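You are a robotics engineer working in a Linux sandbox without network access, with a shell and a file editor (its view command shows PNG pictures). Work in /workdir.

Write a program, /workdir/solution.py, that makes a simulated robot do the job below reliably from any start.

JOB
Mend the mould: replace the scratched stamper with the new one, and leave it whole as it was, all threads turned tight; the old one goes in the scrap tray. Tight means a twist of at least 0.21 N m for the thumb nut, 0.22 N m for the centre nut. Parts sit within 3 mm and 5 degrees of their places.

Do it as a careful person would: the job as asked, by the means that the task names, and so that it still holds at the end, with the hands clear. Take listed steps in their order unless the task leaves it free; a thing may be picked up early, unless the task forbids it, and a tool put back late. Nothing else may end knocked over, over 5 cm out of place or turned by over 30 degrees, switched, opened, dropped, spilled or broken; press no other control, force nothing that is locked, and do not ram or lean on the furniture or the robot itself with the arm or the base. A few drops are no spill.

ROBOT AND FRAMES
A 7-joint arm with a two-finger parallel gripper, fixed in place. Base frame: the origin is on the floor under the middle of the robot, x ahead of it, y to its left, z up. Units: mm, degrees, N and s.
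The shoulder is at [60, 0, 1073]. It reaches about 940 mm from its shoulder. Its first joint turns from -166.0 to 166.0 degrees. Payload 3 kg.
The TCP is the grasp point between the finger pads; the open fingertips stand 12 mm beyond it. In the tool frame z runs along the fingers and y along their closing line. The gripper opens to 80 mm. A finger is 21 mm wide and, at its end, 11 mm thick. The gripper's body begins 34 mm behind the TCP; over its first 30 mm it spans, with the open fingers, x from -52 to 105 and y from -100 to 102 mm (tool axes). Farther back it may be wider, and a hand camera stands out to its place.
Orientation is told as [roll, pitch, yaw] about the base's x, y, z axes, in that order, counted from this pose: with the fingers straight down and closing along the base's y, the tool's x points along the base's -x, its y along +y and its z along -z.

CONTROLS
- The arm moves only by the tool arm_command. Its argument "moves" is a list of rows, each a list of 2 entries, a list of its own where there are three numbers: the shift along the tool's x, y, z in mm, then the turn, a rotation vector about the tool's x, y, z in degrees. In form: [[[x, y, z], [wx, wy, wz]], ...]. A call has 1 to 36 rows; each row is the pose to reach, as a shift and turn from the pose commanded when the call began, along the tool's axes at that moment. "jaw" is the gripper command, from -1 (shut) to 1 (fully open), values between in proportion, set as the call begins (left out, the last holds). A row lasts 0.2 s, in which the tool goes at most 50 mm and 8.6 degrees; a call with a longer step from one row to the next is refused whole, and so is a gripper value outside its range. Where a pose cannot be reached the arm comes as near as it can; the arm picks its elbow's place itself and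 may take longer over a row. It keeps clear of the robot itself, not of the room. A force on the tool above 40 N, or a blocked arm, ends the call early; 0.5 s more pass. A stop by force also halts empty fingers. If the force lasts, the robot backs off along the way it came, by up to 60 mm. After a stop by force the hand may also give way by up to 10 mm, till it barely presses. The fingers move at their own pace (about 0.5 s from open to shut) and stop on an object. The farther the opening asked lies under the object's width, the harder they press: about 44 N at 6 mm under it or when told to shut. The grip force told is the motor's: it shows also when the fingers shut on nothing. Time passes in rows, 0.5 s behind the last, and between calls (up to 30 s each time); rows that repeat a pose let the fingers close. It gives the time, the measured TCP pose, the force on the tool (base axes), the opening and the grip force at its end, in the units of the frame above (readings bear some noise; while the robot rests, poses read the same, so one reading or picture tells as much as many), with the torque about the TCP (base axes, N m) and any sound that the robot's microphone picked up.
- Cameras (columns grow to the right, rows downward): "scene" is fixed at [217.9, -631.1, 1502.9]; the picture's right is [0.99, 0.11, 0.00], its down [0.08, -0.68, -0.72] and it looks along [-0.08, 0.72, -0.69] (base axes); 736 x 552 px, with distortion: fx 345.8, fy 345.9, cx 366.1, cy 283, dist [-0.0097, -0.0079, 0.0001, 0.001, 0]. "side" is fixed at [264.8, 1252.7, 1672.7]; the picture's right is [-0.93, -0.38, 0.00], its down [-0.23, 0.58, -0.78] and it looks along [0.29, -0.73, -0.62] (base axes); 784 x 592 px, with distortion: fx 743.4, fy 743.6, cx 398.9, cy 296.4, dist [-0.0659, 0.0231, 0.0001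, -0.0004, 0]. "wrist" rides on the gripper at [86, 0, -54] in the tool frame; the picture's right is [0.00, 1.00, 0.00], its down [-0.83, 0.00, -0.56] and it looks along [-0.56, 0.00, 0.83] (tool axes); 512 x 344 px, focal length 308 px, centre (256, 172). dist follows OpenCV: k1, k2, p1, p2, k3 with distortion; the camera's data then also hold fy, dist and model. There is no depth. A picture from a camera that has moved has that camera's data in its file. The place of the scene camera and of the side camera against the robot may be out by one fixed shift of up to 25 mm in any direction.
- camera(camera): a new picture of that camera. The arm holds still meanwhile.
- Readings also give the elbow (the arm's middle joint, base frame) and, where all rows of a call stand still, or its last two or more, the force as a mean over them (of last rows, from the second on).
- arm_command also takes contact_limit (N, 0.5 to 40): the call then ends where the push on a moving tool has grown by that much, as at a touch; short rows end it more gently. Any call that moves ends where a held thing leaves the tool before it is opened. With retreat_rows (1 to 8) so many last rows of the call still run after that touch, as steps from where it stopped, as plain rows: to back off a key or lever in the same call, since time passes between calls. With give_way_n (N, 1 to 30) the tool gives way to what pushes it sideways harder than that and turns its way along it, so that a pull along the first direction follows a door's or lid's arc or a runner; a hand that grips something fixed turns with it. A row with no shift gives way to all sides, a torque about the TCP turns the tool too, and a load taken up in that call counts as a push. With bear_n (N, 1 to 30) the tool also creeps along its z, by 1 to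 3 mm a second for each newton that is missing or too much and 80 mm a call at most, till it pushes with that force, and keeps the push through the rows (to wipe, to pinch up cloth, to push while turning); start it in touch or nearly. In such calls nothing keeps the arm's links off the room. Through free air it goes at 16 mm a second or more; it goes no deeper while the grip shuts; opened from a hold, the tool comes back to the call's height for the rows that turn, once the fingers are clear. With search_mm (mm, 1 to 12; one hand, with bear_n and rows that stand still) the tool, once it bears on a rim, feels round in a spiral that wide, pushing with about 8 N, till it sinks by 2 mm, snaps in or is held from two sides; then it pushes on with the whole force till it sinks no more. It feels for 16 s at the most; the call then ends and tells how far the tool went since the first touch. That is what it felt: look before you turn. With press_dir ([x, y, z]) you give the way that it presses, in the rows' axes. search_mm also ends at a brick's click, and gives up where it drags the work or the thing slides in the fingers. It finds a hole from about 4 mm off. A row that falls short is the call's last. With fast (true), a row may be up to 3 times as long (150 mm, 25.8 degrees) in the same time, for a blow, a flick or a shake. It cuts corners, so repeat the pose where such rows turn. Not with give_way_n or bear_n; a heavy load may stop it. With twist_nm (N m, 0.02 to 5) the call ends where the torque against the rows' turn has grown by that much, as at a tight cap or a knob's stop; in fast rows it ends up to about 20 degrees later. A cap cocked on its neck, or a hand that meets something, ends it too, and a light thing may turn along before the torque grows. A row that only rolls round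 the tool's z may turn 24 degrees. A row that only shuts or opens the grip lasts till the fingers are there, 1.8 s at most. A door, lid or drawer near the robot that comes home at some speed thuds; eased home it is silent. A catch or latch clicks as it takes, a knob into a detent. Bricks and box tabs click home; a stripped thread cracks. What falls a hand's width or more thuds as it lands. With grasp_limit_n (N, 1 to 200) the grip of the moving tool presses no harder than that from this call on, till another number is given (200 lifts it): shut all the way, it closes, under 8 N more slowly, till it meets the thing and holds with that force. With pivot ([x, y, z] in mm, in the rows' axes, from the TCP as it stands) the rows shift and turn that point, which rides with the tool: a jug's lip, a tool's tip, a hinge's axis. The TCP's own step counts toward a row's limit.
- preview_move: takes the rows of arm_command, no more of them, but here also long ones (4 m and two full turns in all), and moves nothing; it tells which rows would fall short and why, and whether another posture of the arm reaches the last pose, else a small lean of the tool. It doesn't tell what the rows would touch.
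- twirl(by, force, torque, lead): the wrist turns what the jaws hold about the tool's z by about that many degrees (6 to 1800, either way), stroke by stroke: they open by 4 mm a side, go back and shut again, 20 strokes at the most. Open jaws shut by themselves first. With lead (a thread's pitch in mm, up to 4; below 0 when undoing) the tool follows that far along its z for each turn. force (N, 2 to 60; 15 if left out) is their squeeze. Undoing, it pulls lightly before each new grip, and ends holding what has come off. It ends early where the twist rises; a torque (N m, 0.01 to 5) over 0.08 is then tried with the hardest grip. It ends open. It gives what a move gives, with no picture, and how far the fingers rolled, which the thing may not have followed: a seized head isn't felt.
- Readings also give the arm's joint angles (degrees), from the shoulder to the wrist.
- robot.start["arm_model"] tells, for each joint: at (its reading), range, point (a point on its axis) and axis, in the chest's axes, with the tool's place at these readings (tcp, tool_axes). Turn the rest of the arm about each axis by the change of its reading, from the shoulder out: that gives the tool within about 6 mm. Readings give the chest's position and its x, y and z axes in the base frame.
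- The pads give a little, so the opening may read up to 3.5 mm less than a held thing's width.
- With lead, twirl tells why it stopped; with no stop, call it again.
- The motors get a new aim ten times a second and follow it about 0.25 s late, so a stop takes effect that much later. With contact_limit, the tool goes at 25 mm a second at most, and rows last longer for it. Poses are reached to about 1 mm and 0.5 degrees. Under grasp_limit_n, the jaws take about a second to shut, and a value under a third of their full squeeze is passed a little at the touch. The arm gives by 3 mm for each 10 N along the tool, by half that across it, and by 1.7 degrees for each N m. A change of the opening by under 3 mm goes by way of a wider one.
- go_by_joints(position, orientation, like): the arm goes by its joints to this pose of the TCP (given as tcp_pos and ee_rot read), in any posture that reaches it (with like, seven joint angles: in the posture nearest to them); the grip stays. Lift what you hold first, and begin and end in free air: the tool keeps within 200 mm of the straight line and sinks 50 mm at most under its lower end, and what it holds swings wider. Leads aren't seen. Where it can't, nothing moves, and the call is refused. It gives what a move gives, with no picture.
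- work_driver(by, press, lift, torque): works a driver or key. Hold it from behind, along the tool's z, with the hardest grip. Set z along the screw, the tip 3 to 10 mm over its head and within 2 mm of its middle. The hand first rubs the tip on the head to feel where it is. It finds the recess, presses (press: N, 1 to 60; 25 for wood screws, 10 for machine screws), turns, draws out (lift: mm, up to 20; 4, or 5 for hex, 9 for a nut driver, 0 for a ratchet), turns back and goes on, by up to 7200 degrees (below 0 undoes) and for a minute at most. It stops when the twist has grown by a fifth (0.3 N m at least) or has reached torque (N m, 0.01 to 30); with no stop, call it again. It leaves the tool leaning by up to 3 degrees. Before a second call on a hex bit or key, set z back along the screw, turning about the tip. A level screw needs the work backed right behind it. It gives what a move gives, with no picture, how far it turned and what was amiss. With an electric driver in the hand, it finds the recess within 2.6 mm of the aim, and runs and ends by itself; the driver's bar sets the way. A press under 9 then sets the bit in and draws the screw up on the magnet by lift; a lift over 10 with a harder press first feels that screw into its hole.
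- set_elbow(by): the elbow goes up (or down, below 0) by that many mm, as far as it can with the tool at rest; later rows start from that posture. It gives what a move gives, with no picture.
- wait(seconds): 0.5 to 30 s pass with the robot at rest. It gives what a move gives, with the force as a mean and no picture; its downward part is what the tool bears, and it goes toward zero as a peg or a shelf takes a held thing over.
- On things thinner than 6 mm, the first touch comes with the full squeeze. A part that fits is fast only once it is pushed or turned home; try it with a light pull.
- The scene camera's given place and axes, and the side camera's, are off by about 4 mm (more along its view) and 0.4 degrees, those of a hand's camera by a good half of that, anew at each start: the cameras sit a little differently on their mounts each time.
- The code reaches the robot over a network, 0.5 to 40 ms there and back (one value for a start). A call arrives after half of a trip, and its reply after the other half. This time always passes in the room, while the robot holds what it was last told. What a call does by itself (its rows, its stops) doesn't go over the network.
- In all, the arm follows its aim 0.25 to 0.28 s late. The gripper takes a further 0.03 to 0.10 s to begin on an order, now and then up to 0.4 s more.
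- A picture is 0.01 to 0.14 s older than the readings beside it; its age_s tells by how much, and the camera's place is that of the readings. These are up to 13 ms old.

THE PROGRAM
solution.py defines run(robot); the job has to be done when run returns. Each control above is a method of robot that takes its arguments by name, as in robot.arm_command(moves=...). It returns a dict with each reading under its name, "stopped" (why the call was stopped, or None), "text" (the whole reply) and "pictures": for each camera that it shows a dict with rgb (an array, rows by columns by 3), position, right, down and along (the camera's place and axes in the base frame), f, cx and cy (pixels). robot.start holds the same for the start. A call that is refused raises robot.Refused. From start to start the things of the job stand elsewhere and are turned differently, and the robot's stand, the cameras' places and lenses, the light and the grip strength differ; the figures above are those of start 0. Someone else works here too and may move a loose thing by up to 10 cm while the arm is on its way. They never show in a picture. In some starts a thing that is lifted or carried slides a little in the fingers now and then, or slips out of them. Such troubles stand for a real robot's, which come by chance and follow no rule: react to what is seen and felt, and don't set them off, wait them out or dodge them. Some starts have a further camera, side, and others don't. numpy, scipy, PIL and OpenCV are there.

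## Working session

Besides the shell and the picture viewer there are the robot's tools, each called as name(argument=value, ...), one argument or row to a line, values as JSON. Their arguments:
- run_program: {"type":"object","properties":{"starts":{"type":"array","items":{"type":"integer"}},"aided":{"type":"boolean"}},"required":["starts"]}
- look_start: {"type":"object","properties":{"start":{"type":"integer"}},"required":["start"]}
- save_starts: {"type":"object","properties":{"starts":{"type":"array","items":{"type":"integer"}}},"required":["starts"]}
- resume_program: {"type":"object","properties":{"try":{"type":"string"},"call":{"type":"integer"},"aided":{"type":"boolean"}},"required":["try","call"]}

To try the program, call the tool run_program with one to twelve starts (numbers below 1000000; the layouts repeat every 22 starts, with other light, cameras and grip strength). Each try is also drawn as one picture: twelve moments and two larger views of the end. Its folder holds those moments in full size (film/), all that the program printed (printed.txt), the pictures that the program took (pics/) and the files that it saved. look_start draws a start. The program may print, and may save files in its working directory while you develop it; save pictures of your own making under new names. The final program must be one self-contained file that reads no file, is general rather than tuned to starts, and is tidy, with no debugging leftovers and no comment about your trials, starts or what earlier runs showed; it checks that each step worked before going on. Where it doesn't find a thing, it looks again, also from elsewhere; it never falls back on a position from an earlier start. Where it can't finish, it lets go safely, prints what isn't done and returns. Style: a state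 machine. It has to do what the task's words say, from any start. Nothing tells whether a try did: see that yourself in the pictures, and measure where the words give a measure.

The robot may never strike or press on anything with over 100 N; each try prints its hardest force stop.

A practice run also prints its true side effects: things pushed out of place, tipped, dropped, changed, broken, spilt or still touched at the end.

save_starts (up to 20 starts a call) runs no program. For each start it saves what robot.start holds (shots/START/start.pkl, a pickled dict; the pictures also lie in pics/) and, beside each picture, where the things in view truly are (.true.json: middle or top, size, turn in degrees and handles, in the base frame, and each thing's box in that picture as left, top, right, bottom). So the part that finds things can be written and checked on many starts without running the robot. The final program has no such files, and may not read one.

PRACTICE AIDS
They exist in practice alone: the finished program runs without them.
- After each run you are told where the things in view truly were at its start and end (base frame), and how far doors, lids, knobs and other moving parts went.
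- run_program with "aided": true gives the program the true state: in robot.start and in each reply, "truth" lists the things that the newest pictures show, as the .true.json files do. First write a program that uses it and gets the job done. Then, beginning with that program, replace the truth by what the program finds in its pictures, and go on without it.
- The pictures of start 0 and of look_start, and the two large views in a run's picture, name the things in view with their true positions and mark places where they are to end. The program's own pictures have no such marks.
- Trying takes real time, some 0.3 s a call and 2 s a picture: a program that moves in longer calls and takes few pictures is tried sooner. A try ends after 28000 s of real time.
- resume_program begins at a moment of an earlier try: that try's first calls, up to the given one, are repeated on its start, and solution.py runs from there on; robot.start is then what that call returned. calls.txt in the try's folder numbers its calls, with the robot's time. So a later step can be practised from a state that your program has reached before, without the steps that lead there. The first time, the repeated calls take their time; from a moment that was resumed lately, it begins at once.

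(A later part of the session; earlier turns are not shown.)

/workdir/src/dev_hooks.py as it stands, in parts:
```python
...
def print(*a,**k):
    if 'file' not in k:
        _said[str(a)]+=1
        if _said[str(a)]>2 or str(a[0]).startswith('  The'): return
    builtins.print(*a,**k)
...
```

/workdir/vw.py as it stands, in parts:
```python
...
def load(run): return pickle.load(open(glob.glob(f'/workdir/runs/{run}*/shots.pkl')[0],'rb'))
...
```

```bash
cd /workdir && awk '/ #(18[6-9]|19[01]|35[6-9]|36[01]) /' runs/025_start1/log.txt | grep -v 'fit\|shot'| cut -c1-250 | sed 's/  */ /g'; awk '/ #(12[5-9]|130) /' runs/025_start21/log.txt | grep -v 'fit\|shot'| cut -c1-250| sed 's/  */ /g' | tail -9; awk '/ #(25[89]|26[0-3]) /' runs/023_start12/log.txt | grep -v 'fit\|shot'| cut -c1-250| sed 's/  */ /g' | tail -7;  awk '/ #(25[4-8]|30[6-9]|310|35[2-6]) /' runs/025_start1/log.txt | grep -v ' \. ' | awk '/fit/{s=s" "$NF; next} {if(s)print "   fits",s; s=""; print}' | cut -c1-160
```

```text
 333.1 #186 < examine True [515.5 276. 743.1] tilt 0.0 yaw -0.1 flat True ERR [ 0.5 1. -0.9] true tilt 0 yaw -40.0
 333.1 #186 < locate None [515.5 276. 743.1] tilt 0.0 yaw -0.1 flat True ERR [ 0.5 1. -0.9] true tilt 0 yaw -40.0
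 333.1 #186 > locate washer 3
 335.8 #187 . 8 [ 3.6 8.9 16.3 2.4 -7.8 -35. ] -> [530.1, 282.8, 826.6] [0.0, -0.1, 31.3] F [0.4, 0.5, -0.9] T [-0.02, -0.01, 0.0] w 0.0 25.3 
 335.8 #188 < locate None [515.4 275.5 743.1] tilt 0.0 yaw -0.1 flat True ERR [ 0.4 0.5 -0.9] true tilt 0 yaw -40.0
 335.8 #188 > park washer 3
 335.8 #188 > choose_spot washer 3
 335.8 #188 < choose_spot [631.8 1.7 739.1] 
 335.8 #188 > choose_grasp washer 3 [631.8 1.7 743.1] ..
 335.8 #188 < choose_grasp ([515.4 275.5 752.6] yaw-255/0 36.0) 
 335.8 #188 > take washer 3 [515.4 275.5 752.6] yaw-255/0 36.0
 337.5 #189 . 3 [0. 0. 0. 0. 0. 0.] {'jaw': -0.09999999999999998} -> [530.1, 282.8, 826.6] [0.2, 0.0, 31.2] F [0.13, -0.21, -0.01] m T [-0.01, 0.04, 0.03] w 35.8 0.1 
 340.5 #190 . 12 [ 16. 1. 47.5 -0. 0. -73.7] -> [515.5, 274.5, 778.4] [0.1, 0.1, 104.9] F [0.3, -0.1, 0.0] T [0.02, 0.01, -0.02] w 35.8 0.0 
 342.5 #191 . 7 [-0.1 -0. 26.4 0. -0. -0. ] {'contact_limit': 5.0} -> [515.2, 274.4, 758.5] [0.0, 0.2, 104.8] F [0.0, 0.5, -0.2] T [0.03, 0.02, -0.04] w 35.8 0.2 stopped in row 7: CONTACT
 342.5 #191 !! take Trouble the fingers met something on their way down
 342.5 #191 > free_hand
 742.9 #356 < examine True [445.2 330.3 781.3] tilt 86.7 yaw -14.9 flat False ERR [16.2 5.3 29.3] true tilt 90 yaw 162.0
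 742.9 #356 < locate None [445.2 330.3 781.3] tilt 86.7 yaw -14.9 flat False ERR [16.2 5.3 29.3] true tilt 90 yaw 162.0
 742.9 #356 > park washer 3
 742.9 #356 > choose_spot washer 3
 742.9 #356 < choose_spot [379.8 657.7 739.1] 
 742.9 #356 > rough_grasp washer 3
 742.9 #356 > drag_out washer 3
 754.4 #357 . 3 [0. 0. 0. 0. 0. 0.] {'jaw': -1.0} -> [487.2, 316.8, 866.1] [0.1, 12.0, -15.8] F [0.12, 0.12, -0.04] m T [0.0, -0.02, 0.0] w 0.0 0.2 
 757.6 #358 . 13 [ 34.7 1.7 49.5 7.9 -10.2 -75.6] -> [444.7, 330.7, 825.0] [0.0, -0.4, 60.0] F [0.2, 0.4, -0.4] T [0.04, 0.0, -0.01] w 0.0 0.1 
 758.9 #359 . 4 [ 0. -0. 14. 0. 0. -0.] {'contact_limit': 3.0} -> [445.8, 330.9, 809.5] [0.0, -0.4, 60.0] F [0.5, -0.5, -0.5] T [0.01, 0.02, 0.0] w 0.0 0.0 
 762.3 #360 . 13 [ 0. 0. 9.9 0. 0. -0. ] {'contact_limit': 3.0} -> [443.7, 330.8, 801.9] [0.1, -0.4, 60.0] F [-0.6, -0.6, -0.4] T [-0.01, -0.01, -0.01] w 0.0 0.1 stopped in row 13: CONTACT
 765.0 #361 . 27 [-43.5 11.6 0. 0. 0. -0. ] {'bear_n': 7.0} -> [446.5, 332.7, 802.1] [0.1, -0.3, 60.0] F [-0.3, -0.7, -0.3] T [0.0, 0.0, 0.04] w 0.0 0.2 stopped in row 12: the force on the tool passed its limit at 40 N (the readings ar
 765.0 #361 !! drag_out Trouble the arm was stopped: stopped in row 12: the force on the tool passed its limit at 40 N (the readings are from after the stop); the commanded pose is now the measured one
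 765.0 #361 > free_hand
 232.0 #127 < choose_spot [708.3 145.8 739.9] 
 232.0 #127 > choose_grasp thumb nut 3 [708.3 145.8 747.9] ..
 232.0 #127 < choose_grasp ([712.9 173.9 753.4] yaw-255/0 42.0) 
 232.0 #127 > take thumb nut 3 [712.9 173.9 753.4] yaw-255/0 42.0
 233.8 #128 . 3 [0. 0. 0. 0. 0. 0.] {'jaw': 0.050000000000000044} -> [729.3, 178.1, 829.8] [0.3, 0.0, 15.1] F [-0.26, 0.13, 0.02] m T [0.01, -0.03, 0.04] w 41.6 0.1 
 237.2 #129 . 14 [ 17.4 0.6 49.8 0. 0. -90.1] -> [711.8, 173.6, 778.6] [0.1, 0.0, 105.0] F [0.2, 0.4, -0.1] T [0.01, 0.0, 0.01] w 41.6 0.1 
 239.3 #130 . 7 [-0. -0.2 26.3 0. 0. -0. ] {'contact_limit': 5.0} -> [715.5, 173.6, 758.2] [0.0, 0.1, 104.9] F [-0.1, 0.4, 0.8] T [0.03, 0.0, -0.04] w 41.6 0.1 stopped in row 7: CONTACT
 239.3 #130 !! take Trouble the fingers met something on their way down
 239.3 #130 > free_hand
 480.5 #260 < choose_grasp ([504. 169. 757.5] yaw30/30 36.0) 
 480.5 #260 > take washer 3 [504. 169. 757.5] yaw30/30 36.0
 482.0 #261 . 3 [0. 0. 0. 0. 0. 0.] {'jaw': -0.09999999999999998} -> [524.9, 176.2, 817.6] [0.0, -0.1, 20.6] F [0.12, 0.17, 0.28] m T [0.02, 0.0, -0.02] w 36.0 0.0 
 483.9 #262 . 7 [22.6 -0. 33.4 2.4 29.9 -9. ] -> [503.8, 169.0, 783.2] [-0.1, 30.0, 29.7] F [-0.3, 0.0, -0.9] T [0.04, 0.04, 0.0] w 36.0 0.0 
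 485.9 #263 . 7 [-13.2 -0. 22.8 0. -0. -0. ] {'contact_limit': 5.0} -> [503.2, 169.4, 763.4] [-0.1, 29.9, 29.8] F [-0.4, -1.6, 1.3] T [0.12, -0.02, 0.03] w 36.0 0.1 stopped in row 7: CONTACT
 485.9 #263 !! take Trouble the fingers met something on their way down
 485.9 #263 > free_hand
 449.0 #254   shot 57
 449.0 #254   > guesses washer 3 _
 449.0 #254   < guesses ([460.3 316.9 763.1] [427.3 328.9 757.1] [433.3 175.9 744.1]) 
 449.0 #254   > examine washer 3 [460.3 316.9 763.1] 41.25
 451.3 #256    shot 58
 454.1 #258    shot 59
   fits  0.70 0.70 0.66 0.53 0.53 0.65 0.66 0.58 0.52 0.40 0.70 0.72 0.72 0.67 0.65 0.69 0.65 0.67 0.71 0.72
 454.1 #258   < examine False [427.8 322.6 804.6] tilt 10.0 yaw 117.8 flat False ERR [-1.2 -2.4 52.6] true tilt 90 yaw 162.0
 454.1 #258   > examine washer 3 [427.3 328.9 757.1] 41.25
 599.3 #306    shot 83
   fits  0.46 0.45 0.92
 604.2 #308    shot 84
 609.9 #310    shot 85
   fits  0.31 0.32 0.59 0.26 0.45 0.62 0.59 0.28 0.45 0.65 0.59 0.27 0.63 0.67 0.33 0.53 0.67 0.33 0.55 0.43 0.28
 609.9 #310   < examine True [410.  343.  753.3] tilt 73.9 yaw 155.9 flat False ERR [-19.   18.    1.3] true tilt 90 yaw 162.0
 609.9 #310  < locate None [410.  343.  753.3] tilt 73.9 yaw 155.9 flat False ERR [-19.   18.    1.3] true tilt 90 yaw 162.0
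 609.9 #310  > drag_out washer 3
 609.9 #310   !! drag_out Trouble the washer 3 lies where the fingers cannot get at it
 609.9 #310  > free_hand
 732.8 #352    shot 105
   fits  0.48 0.47 0.32 0.30 0.41 0.46 0.32 0.33 0.43 0.49 0.45 0.42 0.45 0.47 0.45 0.44 0.48 0.46 0.46 0.44
 737.3 #354    shot 106
 742.9 #356    shot 107
   fits  0.30 0.34 0.58 0.45 0.34 0.57 0.62 0.39 0.32 0.58 0.40 0.35 0.36 0.53 0.30 0.37 0.51 0.36 0.41 0.36 0.34
 742.9 #356   < examine True [445.2 330.3 781.3] tilt 86.7 yaw -14.9 flat False ERR [16.2  5.3 29.3] true tilt 90 yaw 162.0
 742.9 #356  < locate None [445.2 330.3 781.3] tilt 86.7 yaw -14.9 flat False ERR [16.2  5.3 29.3] true tilt 90 yaw 162.0
 742.9 #356  > park washer 3
 742.9 #356   > choose_spot washer 3
 742.9 #356   < choose_spot [379.8 657.7 739.1] 
 742.9 #356   > rough_grasp washer 3
 742.9 #356   > drag_out washer 3
```

```bash
cd /workdir && grep -h '< find_tray' runs/025_start1/log.txt runs/025_start21/log.txt runs/023_start*/log.txt runs/020*/log.txt | cut -c1-170 | head -14; python3 - <<'E'
import pickle
for r,n in (('025_start1',188),('025_start21',127),('023_start12',260)):
    M=pickle.load(open(f'/workdir/runs/{r}/meta.pkl','rb'))
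    for k,m in enumerate(M):
        if n-3<=m['n']<=n+14: print(r,k,m['n'],[(t['name'][:8],t['centre']) for t in m['truth'] if 'centre' in t and t['centre'][2]<770])
print([t for m in M for t in m['truth'] if 'tray' in t['name']][:1])
E
```

```text
  59.6 #28   < find_tray None (array([668.8, 183.7, 739.1]), 90.0, array([234., 224.]))
  53.5 #26   < find_tray None (array([871.3,  85.8, 739.9]), 90.0, array([234., 224.]))
  57.4 #27   < find_tray None (array([818.1,  82.6, 740.3]), 90.0, array([236., 226.]))
  57.0 #28   < find_tray None (array([869.4,  84.7, 739.8]), 90.0, array([236., 224.]))
  62.8 #30   < find_tray None (array([720. , 134.6, 740.5]), 90.0, array([236., 226.]))
  60.0 #28   < find_tray None (array([670.7, 284.4, 740.5]), 90.0, array([234., 224.]))
  58.0 #28   < find_tray None (array([821. , 134.6, 740.1]), -0.0, array([224., 236.]))
 757.2 #467   < find_tray None (array([820. , 134.6, 740.1]), 0.0, array([224., 234.]))
 781.4 #481   < find_tray None (array([818. , 134.6, 740.1]), 90.0, array([234., 222.]))
1533.4 #955   < find_tray None (array([821. , 134.6, 740.1]), 90.0, array([234., 224.]))
  58.2 #28   < find_tray None (array([817.4, 134.1, 739.5]), 90.0, array([234., 224.]))
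1003.4 #736   < find_tray None (array([819.4, 134.1, 739.5]), 90.0, array([234., 222.]))
1027.0 #750   < find_tray None (array([816.4, 136.1, 739.5]), 90.0, array([234., 224.]))
1882.0 #1349   < find_tray None (array([821.4, 136.1, 739.5]), 0.0, array([224., 234.]))
025_start1 40 186 [('stamper', [436.0, 176.0, 746.0]), ('thick wa', [515.0, 275.0, 744.0]), ('thumb nu', [688.0, 355.0, 748.0]), ('scrap tr', [670.0, 185.0, 751.0])]
025_start1 41 188 [('stamper', [436.0, 176.0, 746.0]), ('thick wa', [515.0, 275.0, 744.0]), ('thumb nu', [688.0, 355.0, 748.0]), ('scrap tr', [670.0, 185.0, 751.0])]
025_start1 42 195 [('stamper', [436.0, 176.0, 746.0]), ('thick wa', [515.0, 275.0, 744.0]), ('thumb nu', [688.0, 355.0, 748.0]), ('scrap tr', [674.0, 185.0, 751.0])]
025_start1 43 197 [('stamper', [436.0, 176.0, 746.0]), ('thick wa', [515.0, 275.0, 744.0]), ('thumb nu', [688.0, 355.0, 748.0]), ('scrap tr', [674.0, 185.0, 751.0])]
025_start21 24 125 [('stamper', [616.0, 39.0, 746.0]), ('thick wa', [594.0, 140.0, 745.0]), ('thumb nu', [713.0, 174.0, 748.0]), ('scrap tr', [870.0, 85.0, 751.0])]
025_start21 25 127 [('stamper', [616.0, 39.0, 746.0]), ('thick wa', [594.0, 140.0, 745.0]), ('thumb nu', [713.0, 174.0, 748.0]), ('scrap tr', [870.0, 85.0, 751.0])]
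025_start21 26 134 [('stamper', [616.0, 39.0, 746.0]), ('thick wa', [594.0, 140.0, 745.0]), ('thumb nu', [713.0, 174.0, 748.0]), ('scrap tr', [872.0, 85.0, 751.0])]
025_start21 27 136 [('stamper', [616.0, 39.0, 746.0]), ('thick wa', [594.0, 140.0, 745.0]), ('thumb nu', [713.0, 174.0, 748.0]), ('scrap tr', [872.0, 85.0, 751.0])]
025_start21 28 138 [('stamper', [616.0, 39.0, 746.0]), ('thick wa', [594.0, 140.0, 745.0]), ('thumb nu', [713.0, 174.0, 748.0]), ('scrap tr', [872.0, 85.0, 751.0])]
025_start21 29 140 [('stamper', [616.0, 39.0, 746.0]), ('thick wa', [594.0, 140.0, 745.0]), ('thumb nu', [713.0, 174.0, 748.0]), ('scrap tr', [872.0, 85.0, 751.0])]
023_start12 61 258 [('stamper', [570.0, 32.0, 746.0]), ('thick wa', [505.0, 169.0, 744.0]), ('thumb nu', [658.0, 141.0, 748.0]), ('scrap tr', [820.0, 85.0, 751.0])]
023_start12 62 260 [('stamper', [570.0, 32.0, 746.0]), ('thick wa', [505.0, 169.0, 744.0]), ('thumb nu', [658.0, 141.0, 748.0]), ('scrap tr', [820.0, 85.0, 751.0])]
023_start12 63 267 [('stamper', [570.0, 32.0, 746.0]), ('thick wa', [505.0, 169.0, 744.0]), ('thumb nu', [658.0, 141.0, 748.0]), ('scrap tr', [820.0, 85.0, 751.0])]
023_start12 64 273 [('stamper', [570.0, 32.0, 746.0]), ('thumb nu', [658.0, 141.0, 748.0]), ('scrap tr', [820.0, 85.0, 751.0])]
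[{'name': 'scrap tray', 'top': [820.0, 85.0, 744.0], 'size': [224.0, 214.0], 'yaw': -90.0}]
```

```bash
cd /workdir; wc -l src/*.py; cat build.sh; cat src/a_base.py src/b_parts.py
```

```text
   300 src/a_base.py
   145 src/b_parts.py
   352 src/c_vision.py
   200 src/d_bench.py
     6 src/dev_head.py
    92 src/dev_hooks.py
   797 src/e_hand.py
   255 src/f_job.py
  2147 total
#!/bin/bash
# build.sh [dev [extra.py]]
cd /workdir
cat src/[a-f]_*.py > solution.py
if [ -n "$1" ]; then cat src/dev_hooks.py $2 >> solution.py; fi
python3 -m py_compile solution.py && (python3 -m pyflakes solution.py 2>/dev/null | head; wc -l solution.py)
"""Mend the mould: swap the scratched stamper for the new one and build the mould up again.

The job is a state machine (class Job). All places come from the pictures; the constants are
the dimensions of the robot and of the parts. Units: mm, degrees, N, N m.
"""
from collections import Counter, deque
from contextlib import suppress
from copy import copy
from dataclasses import dataclass, replace
from enum import Enum, auto
from functools import lru_cache
from itertools import chain

import cv2
import numpy as np
from scipy.ndimage import map_coordinates
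from scipy.optimize import least_squares
from scipy.spatial.transform import Rotation


class Trouble(Exception):
    """A step did not work; it may be tried again."""


class Dropped(Trouble):
    """The held part has left the fingers."""


class OutOfReach(Trouble):
    """The arm has come to the end of a joint's range."""


class GiveUp(Exception):
    """The job cannot be finished."""


# ---------------------------------------------------------------- geometry

UP = np.array([0.0, 0.0, 1.0])
FINGERS_DOWN = np.diag([-1.0, 1.0, -1.0])
SHOULDER = np.array([60.0, 0.0, 1073.0])
WRIST_REACH = (235.0, 719.0)    # least and greatest distance from the shoulder to the wrist
WRIST_BACK, WRIST_ASIDE = 207.0, 88.0   # from the TCP to the wrist, along and across the tool
UPPER_ARM, FOREARM, FOREARM_KINK = 326.6, 392.8, 12.1
LEAST_BEND = (-22.0, 5.0)       # of the wrist, with the tool steep and with it leaning far
ROLL_RANGE = (-100.0, 190.0)    # the tool's yaw against the arm's bearing that the last joint allows


def norm(v):
    return np.linalg.norm(v, axis=-1)


def turn(vector):
    return Rotation.from_rotvec(vector, degrees=True).as_matrix()


def turn_z(angle):
    return turn(np.multiply.outer(angle, UP))


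def turn_vector(rot):
    return Rotation.from_matrix(rot).as_rotvec(degrees=True)


def wrap(angle, lowest=-180.0, period=360.0):
    return (angle - lowest) % period + lowest


def direction(angle):
    a = np.radians(angle)
    return np.stack([np.cos(a), np.sin(a), np.zeros_like(a)], axis=-1)


def angle_of(v):
    return np.degrees(np.arctan2(v[..., 1], v[..., 0]))


def at_height(pos, z):
    return np.array([pos[0], pos[1], z])


def apart(a, b):
    """The level distance between places."""
    return norm(np.asarray(a)[..., :2] - np.asarray(b)[..., :2])


def bearing(pos):
    return angle_of(pos - SHOULDER)


def tilt_of(rot):
    return np.degrees(np.arccos(min(1.0, abs(rot[2, 2]))))


def aligning(axis, goal=UP):
    """The least turn that brings an axis into a direction."""
    sideways = np.cross(axis, goal)
    return turn(sideways / (norm(sideways) + 1e-9) * np.degrees(np.arctan2(norm(sideways), axis @ goal)))


def tool_rotation(yaw, lean=0.0):
    """Fingers down, turned by yaw; lean tips them forward, away from the hand camera."""
    return turn_z(yaw) @ turn([0.0, -lean, 0.0]) @ FINGERS_DOWN


def tool_yaw(rot):
    return angle_of(rot[:, 1]) - 90.0


def tool_roll(pos, rot):
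    return wrap(tool_yaw(rot) - bearing(pos), np.mean(ROLL_RANGE) - 180.0)


def wrist_distance(pos, rot):
    to_wrist = pos - WRIST_BACK * rot[:, 2] - SHOULDER
    along = to_wrist @ rot[:, 2]
    return np.hypot(norm(to_wrist - along * rot[:, 2]) - WRIST_ASIDE, along)


def wrist_bend(pos, rot):
    """The angle from the forearm down to the tool, in the arm's plane with the elbow up."""
    to_wrist = pos - WRIST_BACK * rot[:, 2] - SHOULDER
    pitch = np.arctan2(-rot[2, 2], rot[:, 2] @ direction(angle_of(to_wrist)))
    out, down = norm(to_wrist[:2]) - WRIST_ASIDE * np.sin(pitch), WRIST_ASIDE * np.cos(pitch) - to_wrist[2]
    span = np.hypot(out, down)
    at_wrist = np.arccos(np.clip((span ** 2 + FOREARM ** 2 - UPPER_ARM ** 2) / (2 * span * FOREARM), -1.0, 1.0))
    return np.degrees(pitch - np.arctan2(down, out) - at_wrist) - FOREARM_KINK


def excess_reach(pos, rot):
    """How far a pose has to be drawn in toward the robot to be in easy reach."""
    return 1.1 * max(0.0, wrist_distance(pos, rot) - WRIST_REACH[1] + 8.0)


def reachable(pos, rot, margin=8.0):
    return (WRIST_REACH[0] < wrist_distance(pos, rot) < WRIST_REACH[1] - margin
            and ROLL_RANGE[0] <= tool_roll(pos, rot) <= ROLL_RANGE[1]
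            and wrist_bend(pos, rot) > np.interp(tilt_of(rot), (25.0, 50.0), LEAST_BEND))


# ---------------------------------------------------------------- the arm

ROW_TIME, MAX_ROWS = 0.2, 36
MAX_TURN, MAX_ROLL = 8.0, 23.0  # for each row
HARDEST = 200
READING_VARIANCE = 0.65 ** 2
FEELING = {"contact_limit", "twist_nm", "bear_n"}   # options under which a call may end early


class Arm:
    """Moves the tool to poses in the base frame.

    The arm follows its commanded pose more closely than single readings tell, so that pose is
    carried along from call to call, and the readings are averaged into it.
    """

    def __init__(self, robot):
        self.robot = robot
        self.reading = robot.start
        self.held_width = None
        self.restart_estimate()

    @property
    def width(self):
        return self.reading["gripper_width"]

    def measured(self):
        rot = Rotation.from_euler("xyz", self.reading["ee_rot"], degrees=True).as_matrix()
        return np.array(self.reading["tcp_pos"], float), rot @ FINGERS_DOWN

    def restart_estimate(self):
        self.pos, self.rot = self.measured()
        self.variance = READING_VARIANCE * np.eye(3)
        self.samples = 1

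    def fuse_reading(self):
        pos, rot = self.measured()
        if norm(pos - self.pos) > 4.0 or norm(turn_vector(self.rot.T @ rot)) > 1.5:
            return self.restart_estimate()
        gain = self.variance @ np.linalg.inv(self.variance + READING_VARIANCE * np.eye(3))
        self.pos = self.pos + gain @ (pos - self.pos)
        self.variance = self.variance - gain @ self.variance + 1e-3 * np.eye(3)
        self.samples = min(self.samples + 1, 20)
        self.rot = self.rot @ turn(turn_vector(self.rot.T @ rot) / self.samples)

    def send(self, poses, bound=False, **options):
        """Runs rows given as poses, and tells whether a touch or a twist ended them early.

        bound says that the hand grips something fixed, so that its readings are strained.
        """
        rows, before = [], np.zeros(3)
        for pos, rot in poses:
            vector = turn_vector(self.rot.T @ rot)
            if norm(vector - before) > 180.0:
                vector = vector * (1.0 - 360.0 / norm(vector))
            rows.append([(self.rot.T @ (pos - self.pos)).round(4).tolist(), vector.round(4).tolist()])
            before = vector
        last, start = self.reading, self.pos
        self.reading = self.robot.arm_command(moves=rows, **options)
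        text, stopped = self.reading["text"], self.reading["stopped"]
        way = poses[-1][0] - start
        if stopped and "on the row's line" in text and norm(way) > 1.0 and norm(before) < 1.0:
            way = way / norm(way)
            self.pos = start + way * ((self.measured()[0] - start) @ way)
            self.variance = self.variance + READING_VARIANCE * np.outer(way, way)
        elif stopped or "out of reach" in text or {"bear_n", "give_way_n"} & set(options):
            self.restart_estimate()
        else:
            self.pos, self.rot = poses[-1]
            if not bound and norm(np.subtract(self.reading["tcp_pos"], last["tcp_pos"])) > 0.3:
                self.fuse_reading()
        if self.held_width and ("left the tool" in text or self.width < self.held_width - 5.0):
            self.held_width = None
            raise Dropped("the part has slipped out of the fingers")
        if stopped and ("passed its limit" in text or not FEELING & set(options)):
            raise Trouble(f"the arm was stopped: {stopped}")
        if "out of reach" in text and norm(self.pos - poses[-1][0]) > 3.0 and not stopped:
            raise OutOfReach("a pose was out of reach")
        return bool(stopped)

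    def go_home(self):
        """Goes by the joints to the pose and the posture that the arm had at the start."""
        start = self.robot.start
        self.reading = self.robot.go_by_joints(position=start["tcp_pos"], orientation=start["ee_rot"],
                                               like=start["joint angles"])
        self.restart_estimate()

    def run(self, poses, **options):
        return any(self.send(poses[first:first + MAX_ROWS], **options) for first in range(0, len(poses), MAX_ROWS))

    def line(self, pos, rot):
        """The straight way to a pose, turning the way round that the last joint allows.

        It gives the poses at shares of the way, and the angle turned in all.
        """
        start, yaw = self.pos, tool_yaw(self.rot)
        swing = wrap(bearing(pos) - bearing(start)) + tool_roll(pos, rot) - tool_roll(start, self.rot)
        slant = turn_z(-yaw) @ self.rot
        change = turn_vector(slant.T @ turn_z(-yaw - swing) @ rot)
        return (lambda t: (start + t * (pos - start), turn_z(yaw + t * swing) @ slant @ turn(t * change)),
                abs(swing) + norm(change))

    @staticmethod
    def shares(rows, gentle=True):
        """The shares of a way at which so many rows end, with a soft start and stop."""
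        count = max(1, int(np.ceil(rows)))
        steps = np.r_[0.4, np.ones(count - 1), 0.45, 0.15] if gentle and count > 2 else np.ones(count)
        return np.cumsum(steps) / steps.sum()

    def move(self, pos, rot=None, speed=220.0, pause=0, **options):
        way, angle = self.line(pos, self.rot if rot is None else rot)
        rows = max(norm(pos - self.pos) / (speed * ROW_TIME), angle / MAX_TURN)
        return self.run([way(t) for t in np.r_[np.zeros(pause), self.shares(rows, speed > 50.0)]], **options)

    def bearing_down(self, force):
        """The options of a call during which the tool presses straight down."""
        return {"bear_n": force, "press_dir": (self.rot.T @ -UP).round(4).tolist()}

    def rise(self, z, **options):
        if self.pos[2] < z - 0.5:
            return self.move(at_height(self.pos, z), **options)
        return False

    def feel(self, z, force=4.0, speed=6.0, **options):
        """Goes slowly straight up or down to a height; true if it met something on the way."""
        return self.move(at_height(self.pos, z), speed=speed, contact_limit=force, **options)

    def spin(self, angle, lead=0.0, step=MAX_ROLL, **options):
        """Turns clockwise about the upright through the TCP, sinking by lead for each turn."""
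        rolls = tilt_of(self.rot) < 1.0
        down = self.rot[:, 2] if rolls else -UP
        count = int(np.ceil(abs(angle) / min(step, MAX_ROLL if rolls else MAX_TURN)))
        return self.run([(self.pos + down * lead * a / 360.0, turn(down * a) @ self.rot)
                         for a in np.linspace(0.0, angle, count + 1)[1:]], **options)

    def loads(self):
        """The force on the resting tool, and the torque about the upright."""
        self.send([(self.pos, self.rot)] * 3, bound=True)
        return np.array(self.reading.get("mean force", self.reading["force"])), self.reading["ft_torque"][2]

    @staticmethod
    def jaw(width):
        return float(np.clip(width / 40.0 - 1.0, -1.0, 1.0))

    def set_jaw(self, width, **options):
        """Works the fingers, and waits till they have come to rest."""
        self.held_width = None
        for _ in range(4):
            before = self.width
            self.send([(self.pos, self.rot)] * 3, bound=True, jaw=self.jaw(width), **options)
            pressing = width == 0 and self.reading["finger_force"] > 10.0
            if abs(self.width - width) < 1.5 or pressing or abs(self.width - before) < 0.2:
                break

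    def grip(self, width, force=HARDEST):
        """Shuts the fingers on something that is that wide."""
        self.set_jaw(0, grasp_limit_n=force)
        if not -3.5 < self.width - width < 2.0:
            raise Trouble(f"the fingers hold {self.width:.0f} mm in place of {width:.0f} mm")
        self.held_width = self.width

# ---------------------------------------------------------------- the parts

def circle(radius, count, z=0.0, at=(0.0, 0.0)):
    return radius * direction(np.arange(count) * 360.0 / count) + [at[0], at[1], z]


def grid(centre, half, step):
    """Level places in a square round a centre, as rows by columns by 3."""
    ticks = np.arange(-half, half + step / 2, step)
    x, y = np.meshgrid(ticks, ticks, indexing="ij")
    return np.stack([x, y, np.zeros_like(x)], axis=-1) + centre


class Shape:
    """What a camera sees of a rigid thing: its round edges, and spots of known colour.

    A rim is (radius, z, face, wall, centre): face is 1 for a top edge and -1 for a bottom edge;
    wall is 1 for an outer wall, -1 for a wide bore, and 0 for a narrow one that hides its wall.
    """

    def __init__(self, rims, spots):
        points, outward, faces, walls = [], [], [], []
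        for radius, z, face, wall, at in rims:
            count = 3 * int(5.4 * np.sqrt(radius))
            points.append(circle(radius, count, z, at))
            outward.append(circle(1.0, count))
            faces.append(np.full(count, face))
            walls.append(np.full(count, wall))
        self.points, outward = np.vstack(points), np.vstack(outward)
        self.tangents = np.cross(UP, outward)
        self.faces = np.concatenate(faces)[:, None] * UP
        self.walls = np.concatenate(walls)[:, None] * outward
        self.spots = spots

    def moved(self, pos, rot):
        other = copy(self)
        other.points = pos + self.points @ rot.T
        other.tangents, other.faces, other.walls = (v @ rot.T for v in (self.tangents, self.faces, self.walls))
        other.spots = [(colour, pos + spots @ rot.T) for colour, spots in self.spots]
        return other


def top_rims(bore, radius, top, at=(0.0, 0.0), bevel=0.55):
    return [(radius, top - bevel, 1, 1, at), (bore, top, 1, 0, at)]


def bottom_rims(bore, radius, bottom, bevel=0.55):
    return [(radius, bottom + bevel, -1, 1, (0.0, 0.0)), (bore, bottom, -1, 0, (0.0, 0.0))]


def ring_rims(z, face):
    return [(RING_OUTER, z, face, 1, (0.0, 0.0)), (RING_INNER, z, face, -1, (0.0, 0.0))]


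def body_spots(colour, radius, *heights):
    return [(colour, np.vstack([circle(radius, 8, z) for z in heights]))]


@dataclass(eq=False)
class Kind:
    """A kind of part. Its frame has the origin at its middle and z along its axis."""
    name: str
    height: float
    tubes: list         # its solid, as (bore radius, radius, bottom, top)
    shape: Shape
    width: float        # between the fingers
    grip_at: float      # the TCP's height over its middle
    seen_from: float    # the camera's distance for a close look
    squeeze: float = HARDEST

    def __post_init__(self):
        self.radius = max(tube[1] for tube in self.tubes)
        self.small = self.radius < 30.0
        self.surface, self.hull = self.points(1.2), self.points(8.0)

    def points(self, step):
        return np.vstack([circle(r, int(6.3 * r / step) + 1, z) for bore, radius, bottom, top in self.tubes
                          for r in np.linspace(bore, radius, int((radius - bore) / step) + 2)
                          for z in np.linspace(bottom, top, 2 + int((top - bottom) / step) * (r == radius))])


STUD_CIRCLE, STUD_RADIUS, STUD_TOP, CENTRE_STUD_TOP = 104.0, 4.0, 31.0, 25.0    # over the mould's face
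STUD_ANGLES = (0.0, 120.0, 240.0)
STUDS = [STUD_CIRCLE * direction(angle) for angle in STUD_ANGLES]
MOULD_RADIUS, MOULD_HEIGHT, BOSS_RADIUS, BOSS_TOP = 118.0, 40.0, 9.5, 10.0
RING_INNER, RING_OUTER = 87.95, 117.0
RING_MIDDLE = (RING_INNER + RING_OUTER) / 2
TRAY_SIZE, TRAY_RIM, TRAY_FLOOR = (235.0, 225.0), 22.0, 4.0
PITCH = 1.25
HEAD_BOTTOM = -4.0      # where a thumb nut's head ends and its collar begins

THUMB_NUT = Kind("thumb nut", 16.0, [(4.2, 15.0, -8.0, 8.0)],
                 Shape(top_rims(4.3, 14.95, 8.0) + bottom_rims(4.3, 14.95, HEAD_BOTTOM)[:1]
                       + [(radius, -8.0, -1, 0, (0, 0)) for radius in (4.3, 8.7)],
                       body_spots("brass", 12.0, -2.0, 6.0)), 30.0, 5.5, 150.0)
CENTRE_NUT = Kind("centre nut", 16.0, [(4.2, 19.0, -8.0, 8.0)],
                  Shape(top_rims(4.3, 19.0, 8.0) + bottom_rims(4.3, 19.0, -8.0),
                        body_spots("steel", 14.0, 0.0, 8.0)), 38.0, 5.5, 150.0)
WASHER = Kind("washer", 8.0, [(4.5, 12.0, -4.0, 4.0)],
              Shape(top_rims(4.5, 11.95, 4.0) + bottom_rims(4.5, 11.95, -4.0),
                    body_spots("black", 9.0, -2.0, 2.0)), 24.0, 9.5, 150.0, squeeze=35)
STAMPER = Kind("stamper", 13.0, [(16.0, 94.0, -6.5, -5.5), (10.3, 16.0, -6.5, 6.5)],
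               Shape([(94.05, -5.5, 1, 0, (0, 0))] + top_rims(10.35, 15.95, 6.5, bevel=0.4),
                     [("steel", np.vstack([circle(45.0, 8, -5.5), circle(84.0, 24, -5.5)]))]), 32.0, 8.0, 260.0)
RING = Kind("clamp ring", 10.0, [(RING_INNER, RING_OUTER, -5.0, 5.0)],
            Shape(ring_rims(4.9, 1) + ring_rims(-4.9, -1), [("blue", circle(RING_MIDDLE, 36, 5.0))]),
            RING_OUTER - RING_INNER, 8.5, 330.0)
COLLAR = Shape([(8.7, -7.6, -1, 1, (0, 0))], [])    # the thumb nut's foot
HOLE_RIMS = [(4.5, 5.0, 1, 0, stud) for stud in STUDS]
HOLES = Shape(HOLE_RIMS, [])
HOLED_RING = Shape(ring_rims(4.9, 1) + ring_rims(-4.9, -1) + HOLE_RIMS, RING.shape.spots)

SEATS = {STAMPER: 6.5, RING: 6.0, WASHER: 15.0, THUMB_NUT: 27.0, CENTRE_NUT: 21.0}     # over the face
WHOLE_MOULD = Shape(
    ring_rims(10.9, 1) + ring_rims(1.0, -1)[1:] + top_rims(4.2, 18.95, 29.0)
    + [rim for stud in STUDS for rim in top_rims(4.2, 14.95, 34.9, stud)],
    [("blue", np.vstack([circle(RING_MIDDLE, 3, 11.0) @ turn_z(a) for a in range(25, 100, 14)])),
     ("brass", np.vstack([circle(9.0, 6, 33.0, stud) for stud in STUDS]))])
MOULD_FROM_AFAR = Shape(ring_rims(11.0, 1) + top_rims(4.2, 19.0, 29.0)[:1],
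                        [("blue", circle(RING_MIDDLE, 36, 11.0)), ("steel", circle(60.0, 12, 1.0))])


class Stage(Enum):
    MOUNTED = "still on the mould"
    LOOSE = "not at its place"
    PARKED = "lying on the bench"
    FITTED = "at its place"
    TIGHT = "turned tight"
    SCRAPPED = "in the scrap tray"


@dataclass(eq=False)
class Part:
    name: str
    kind: Kind
    seat: np.ndarray        # its middle when it is on the mould
    pos: np.ndarray         # where it was last known to be
    rot: np.ndarray
    stage: Stage = Stage.MOUNTED
    flat: bool = True       # known to lie level at that height
    lost: bool = False      # it has fallen and not been seen since

    def surface(self):
        return self.pos + self.kind.surface @ self.rot.T
```

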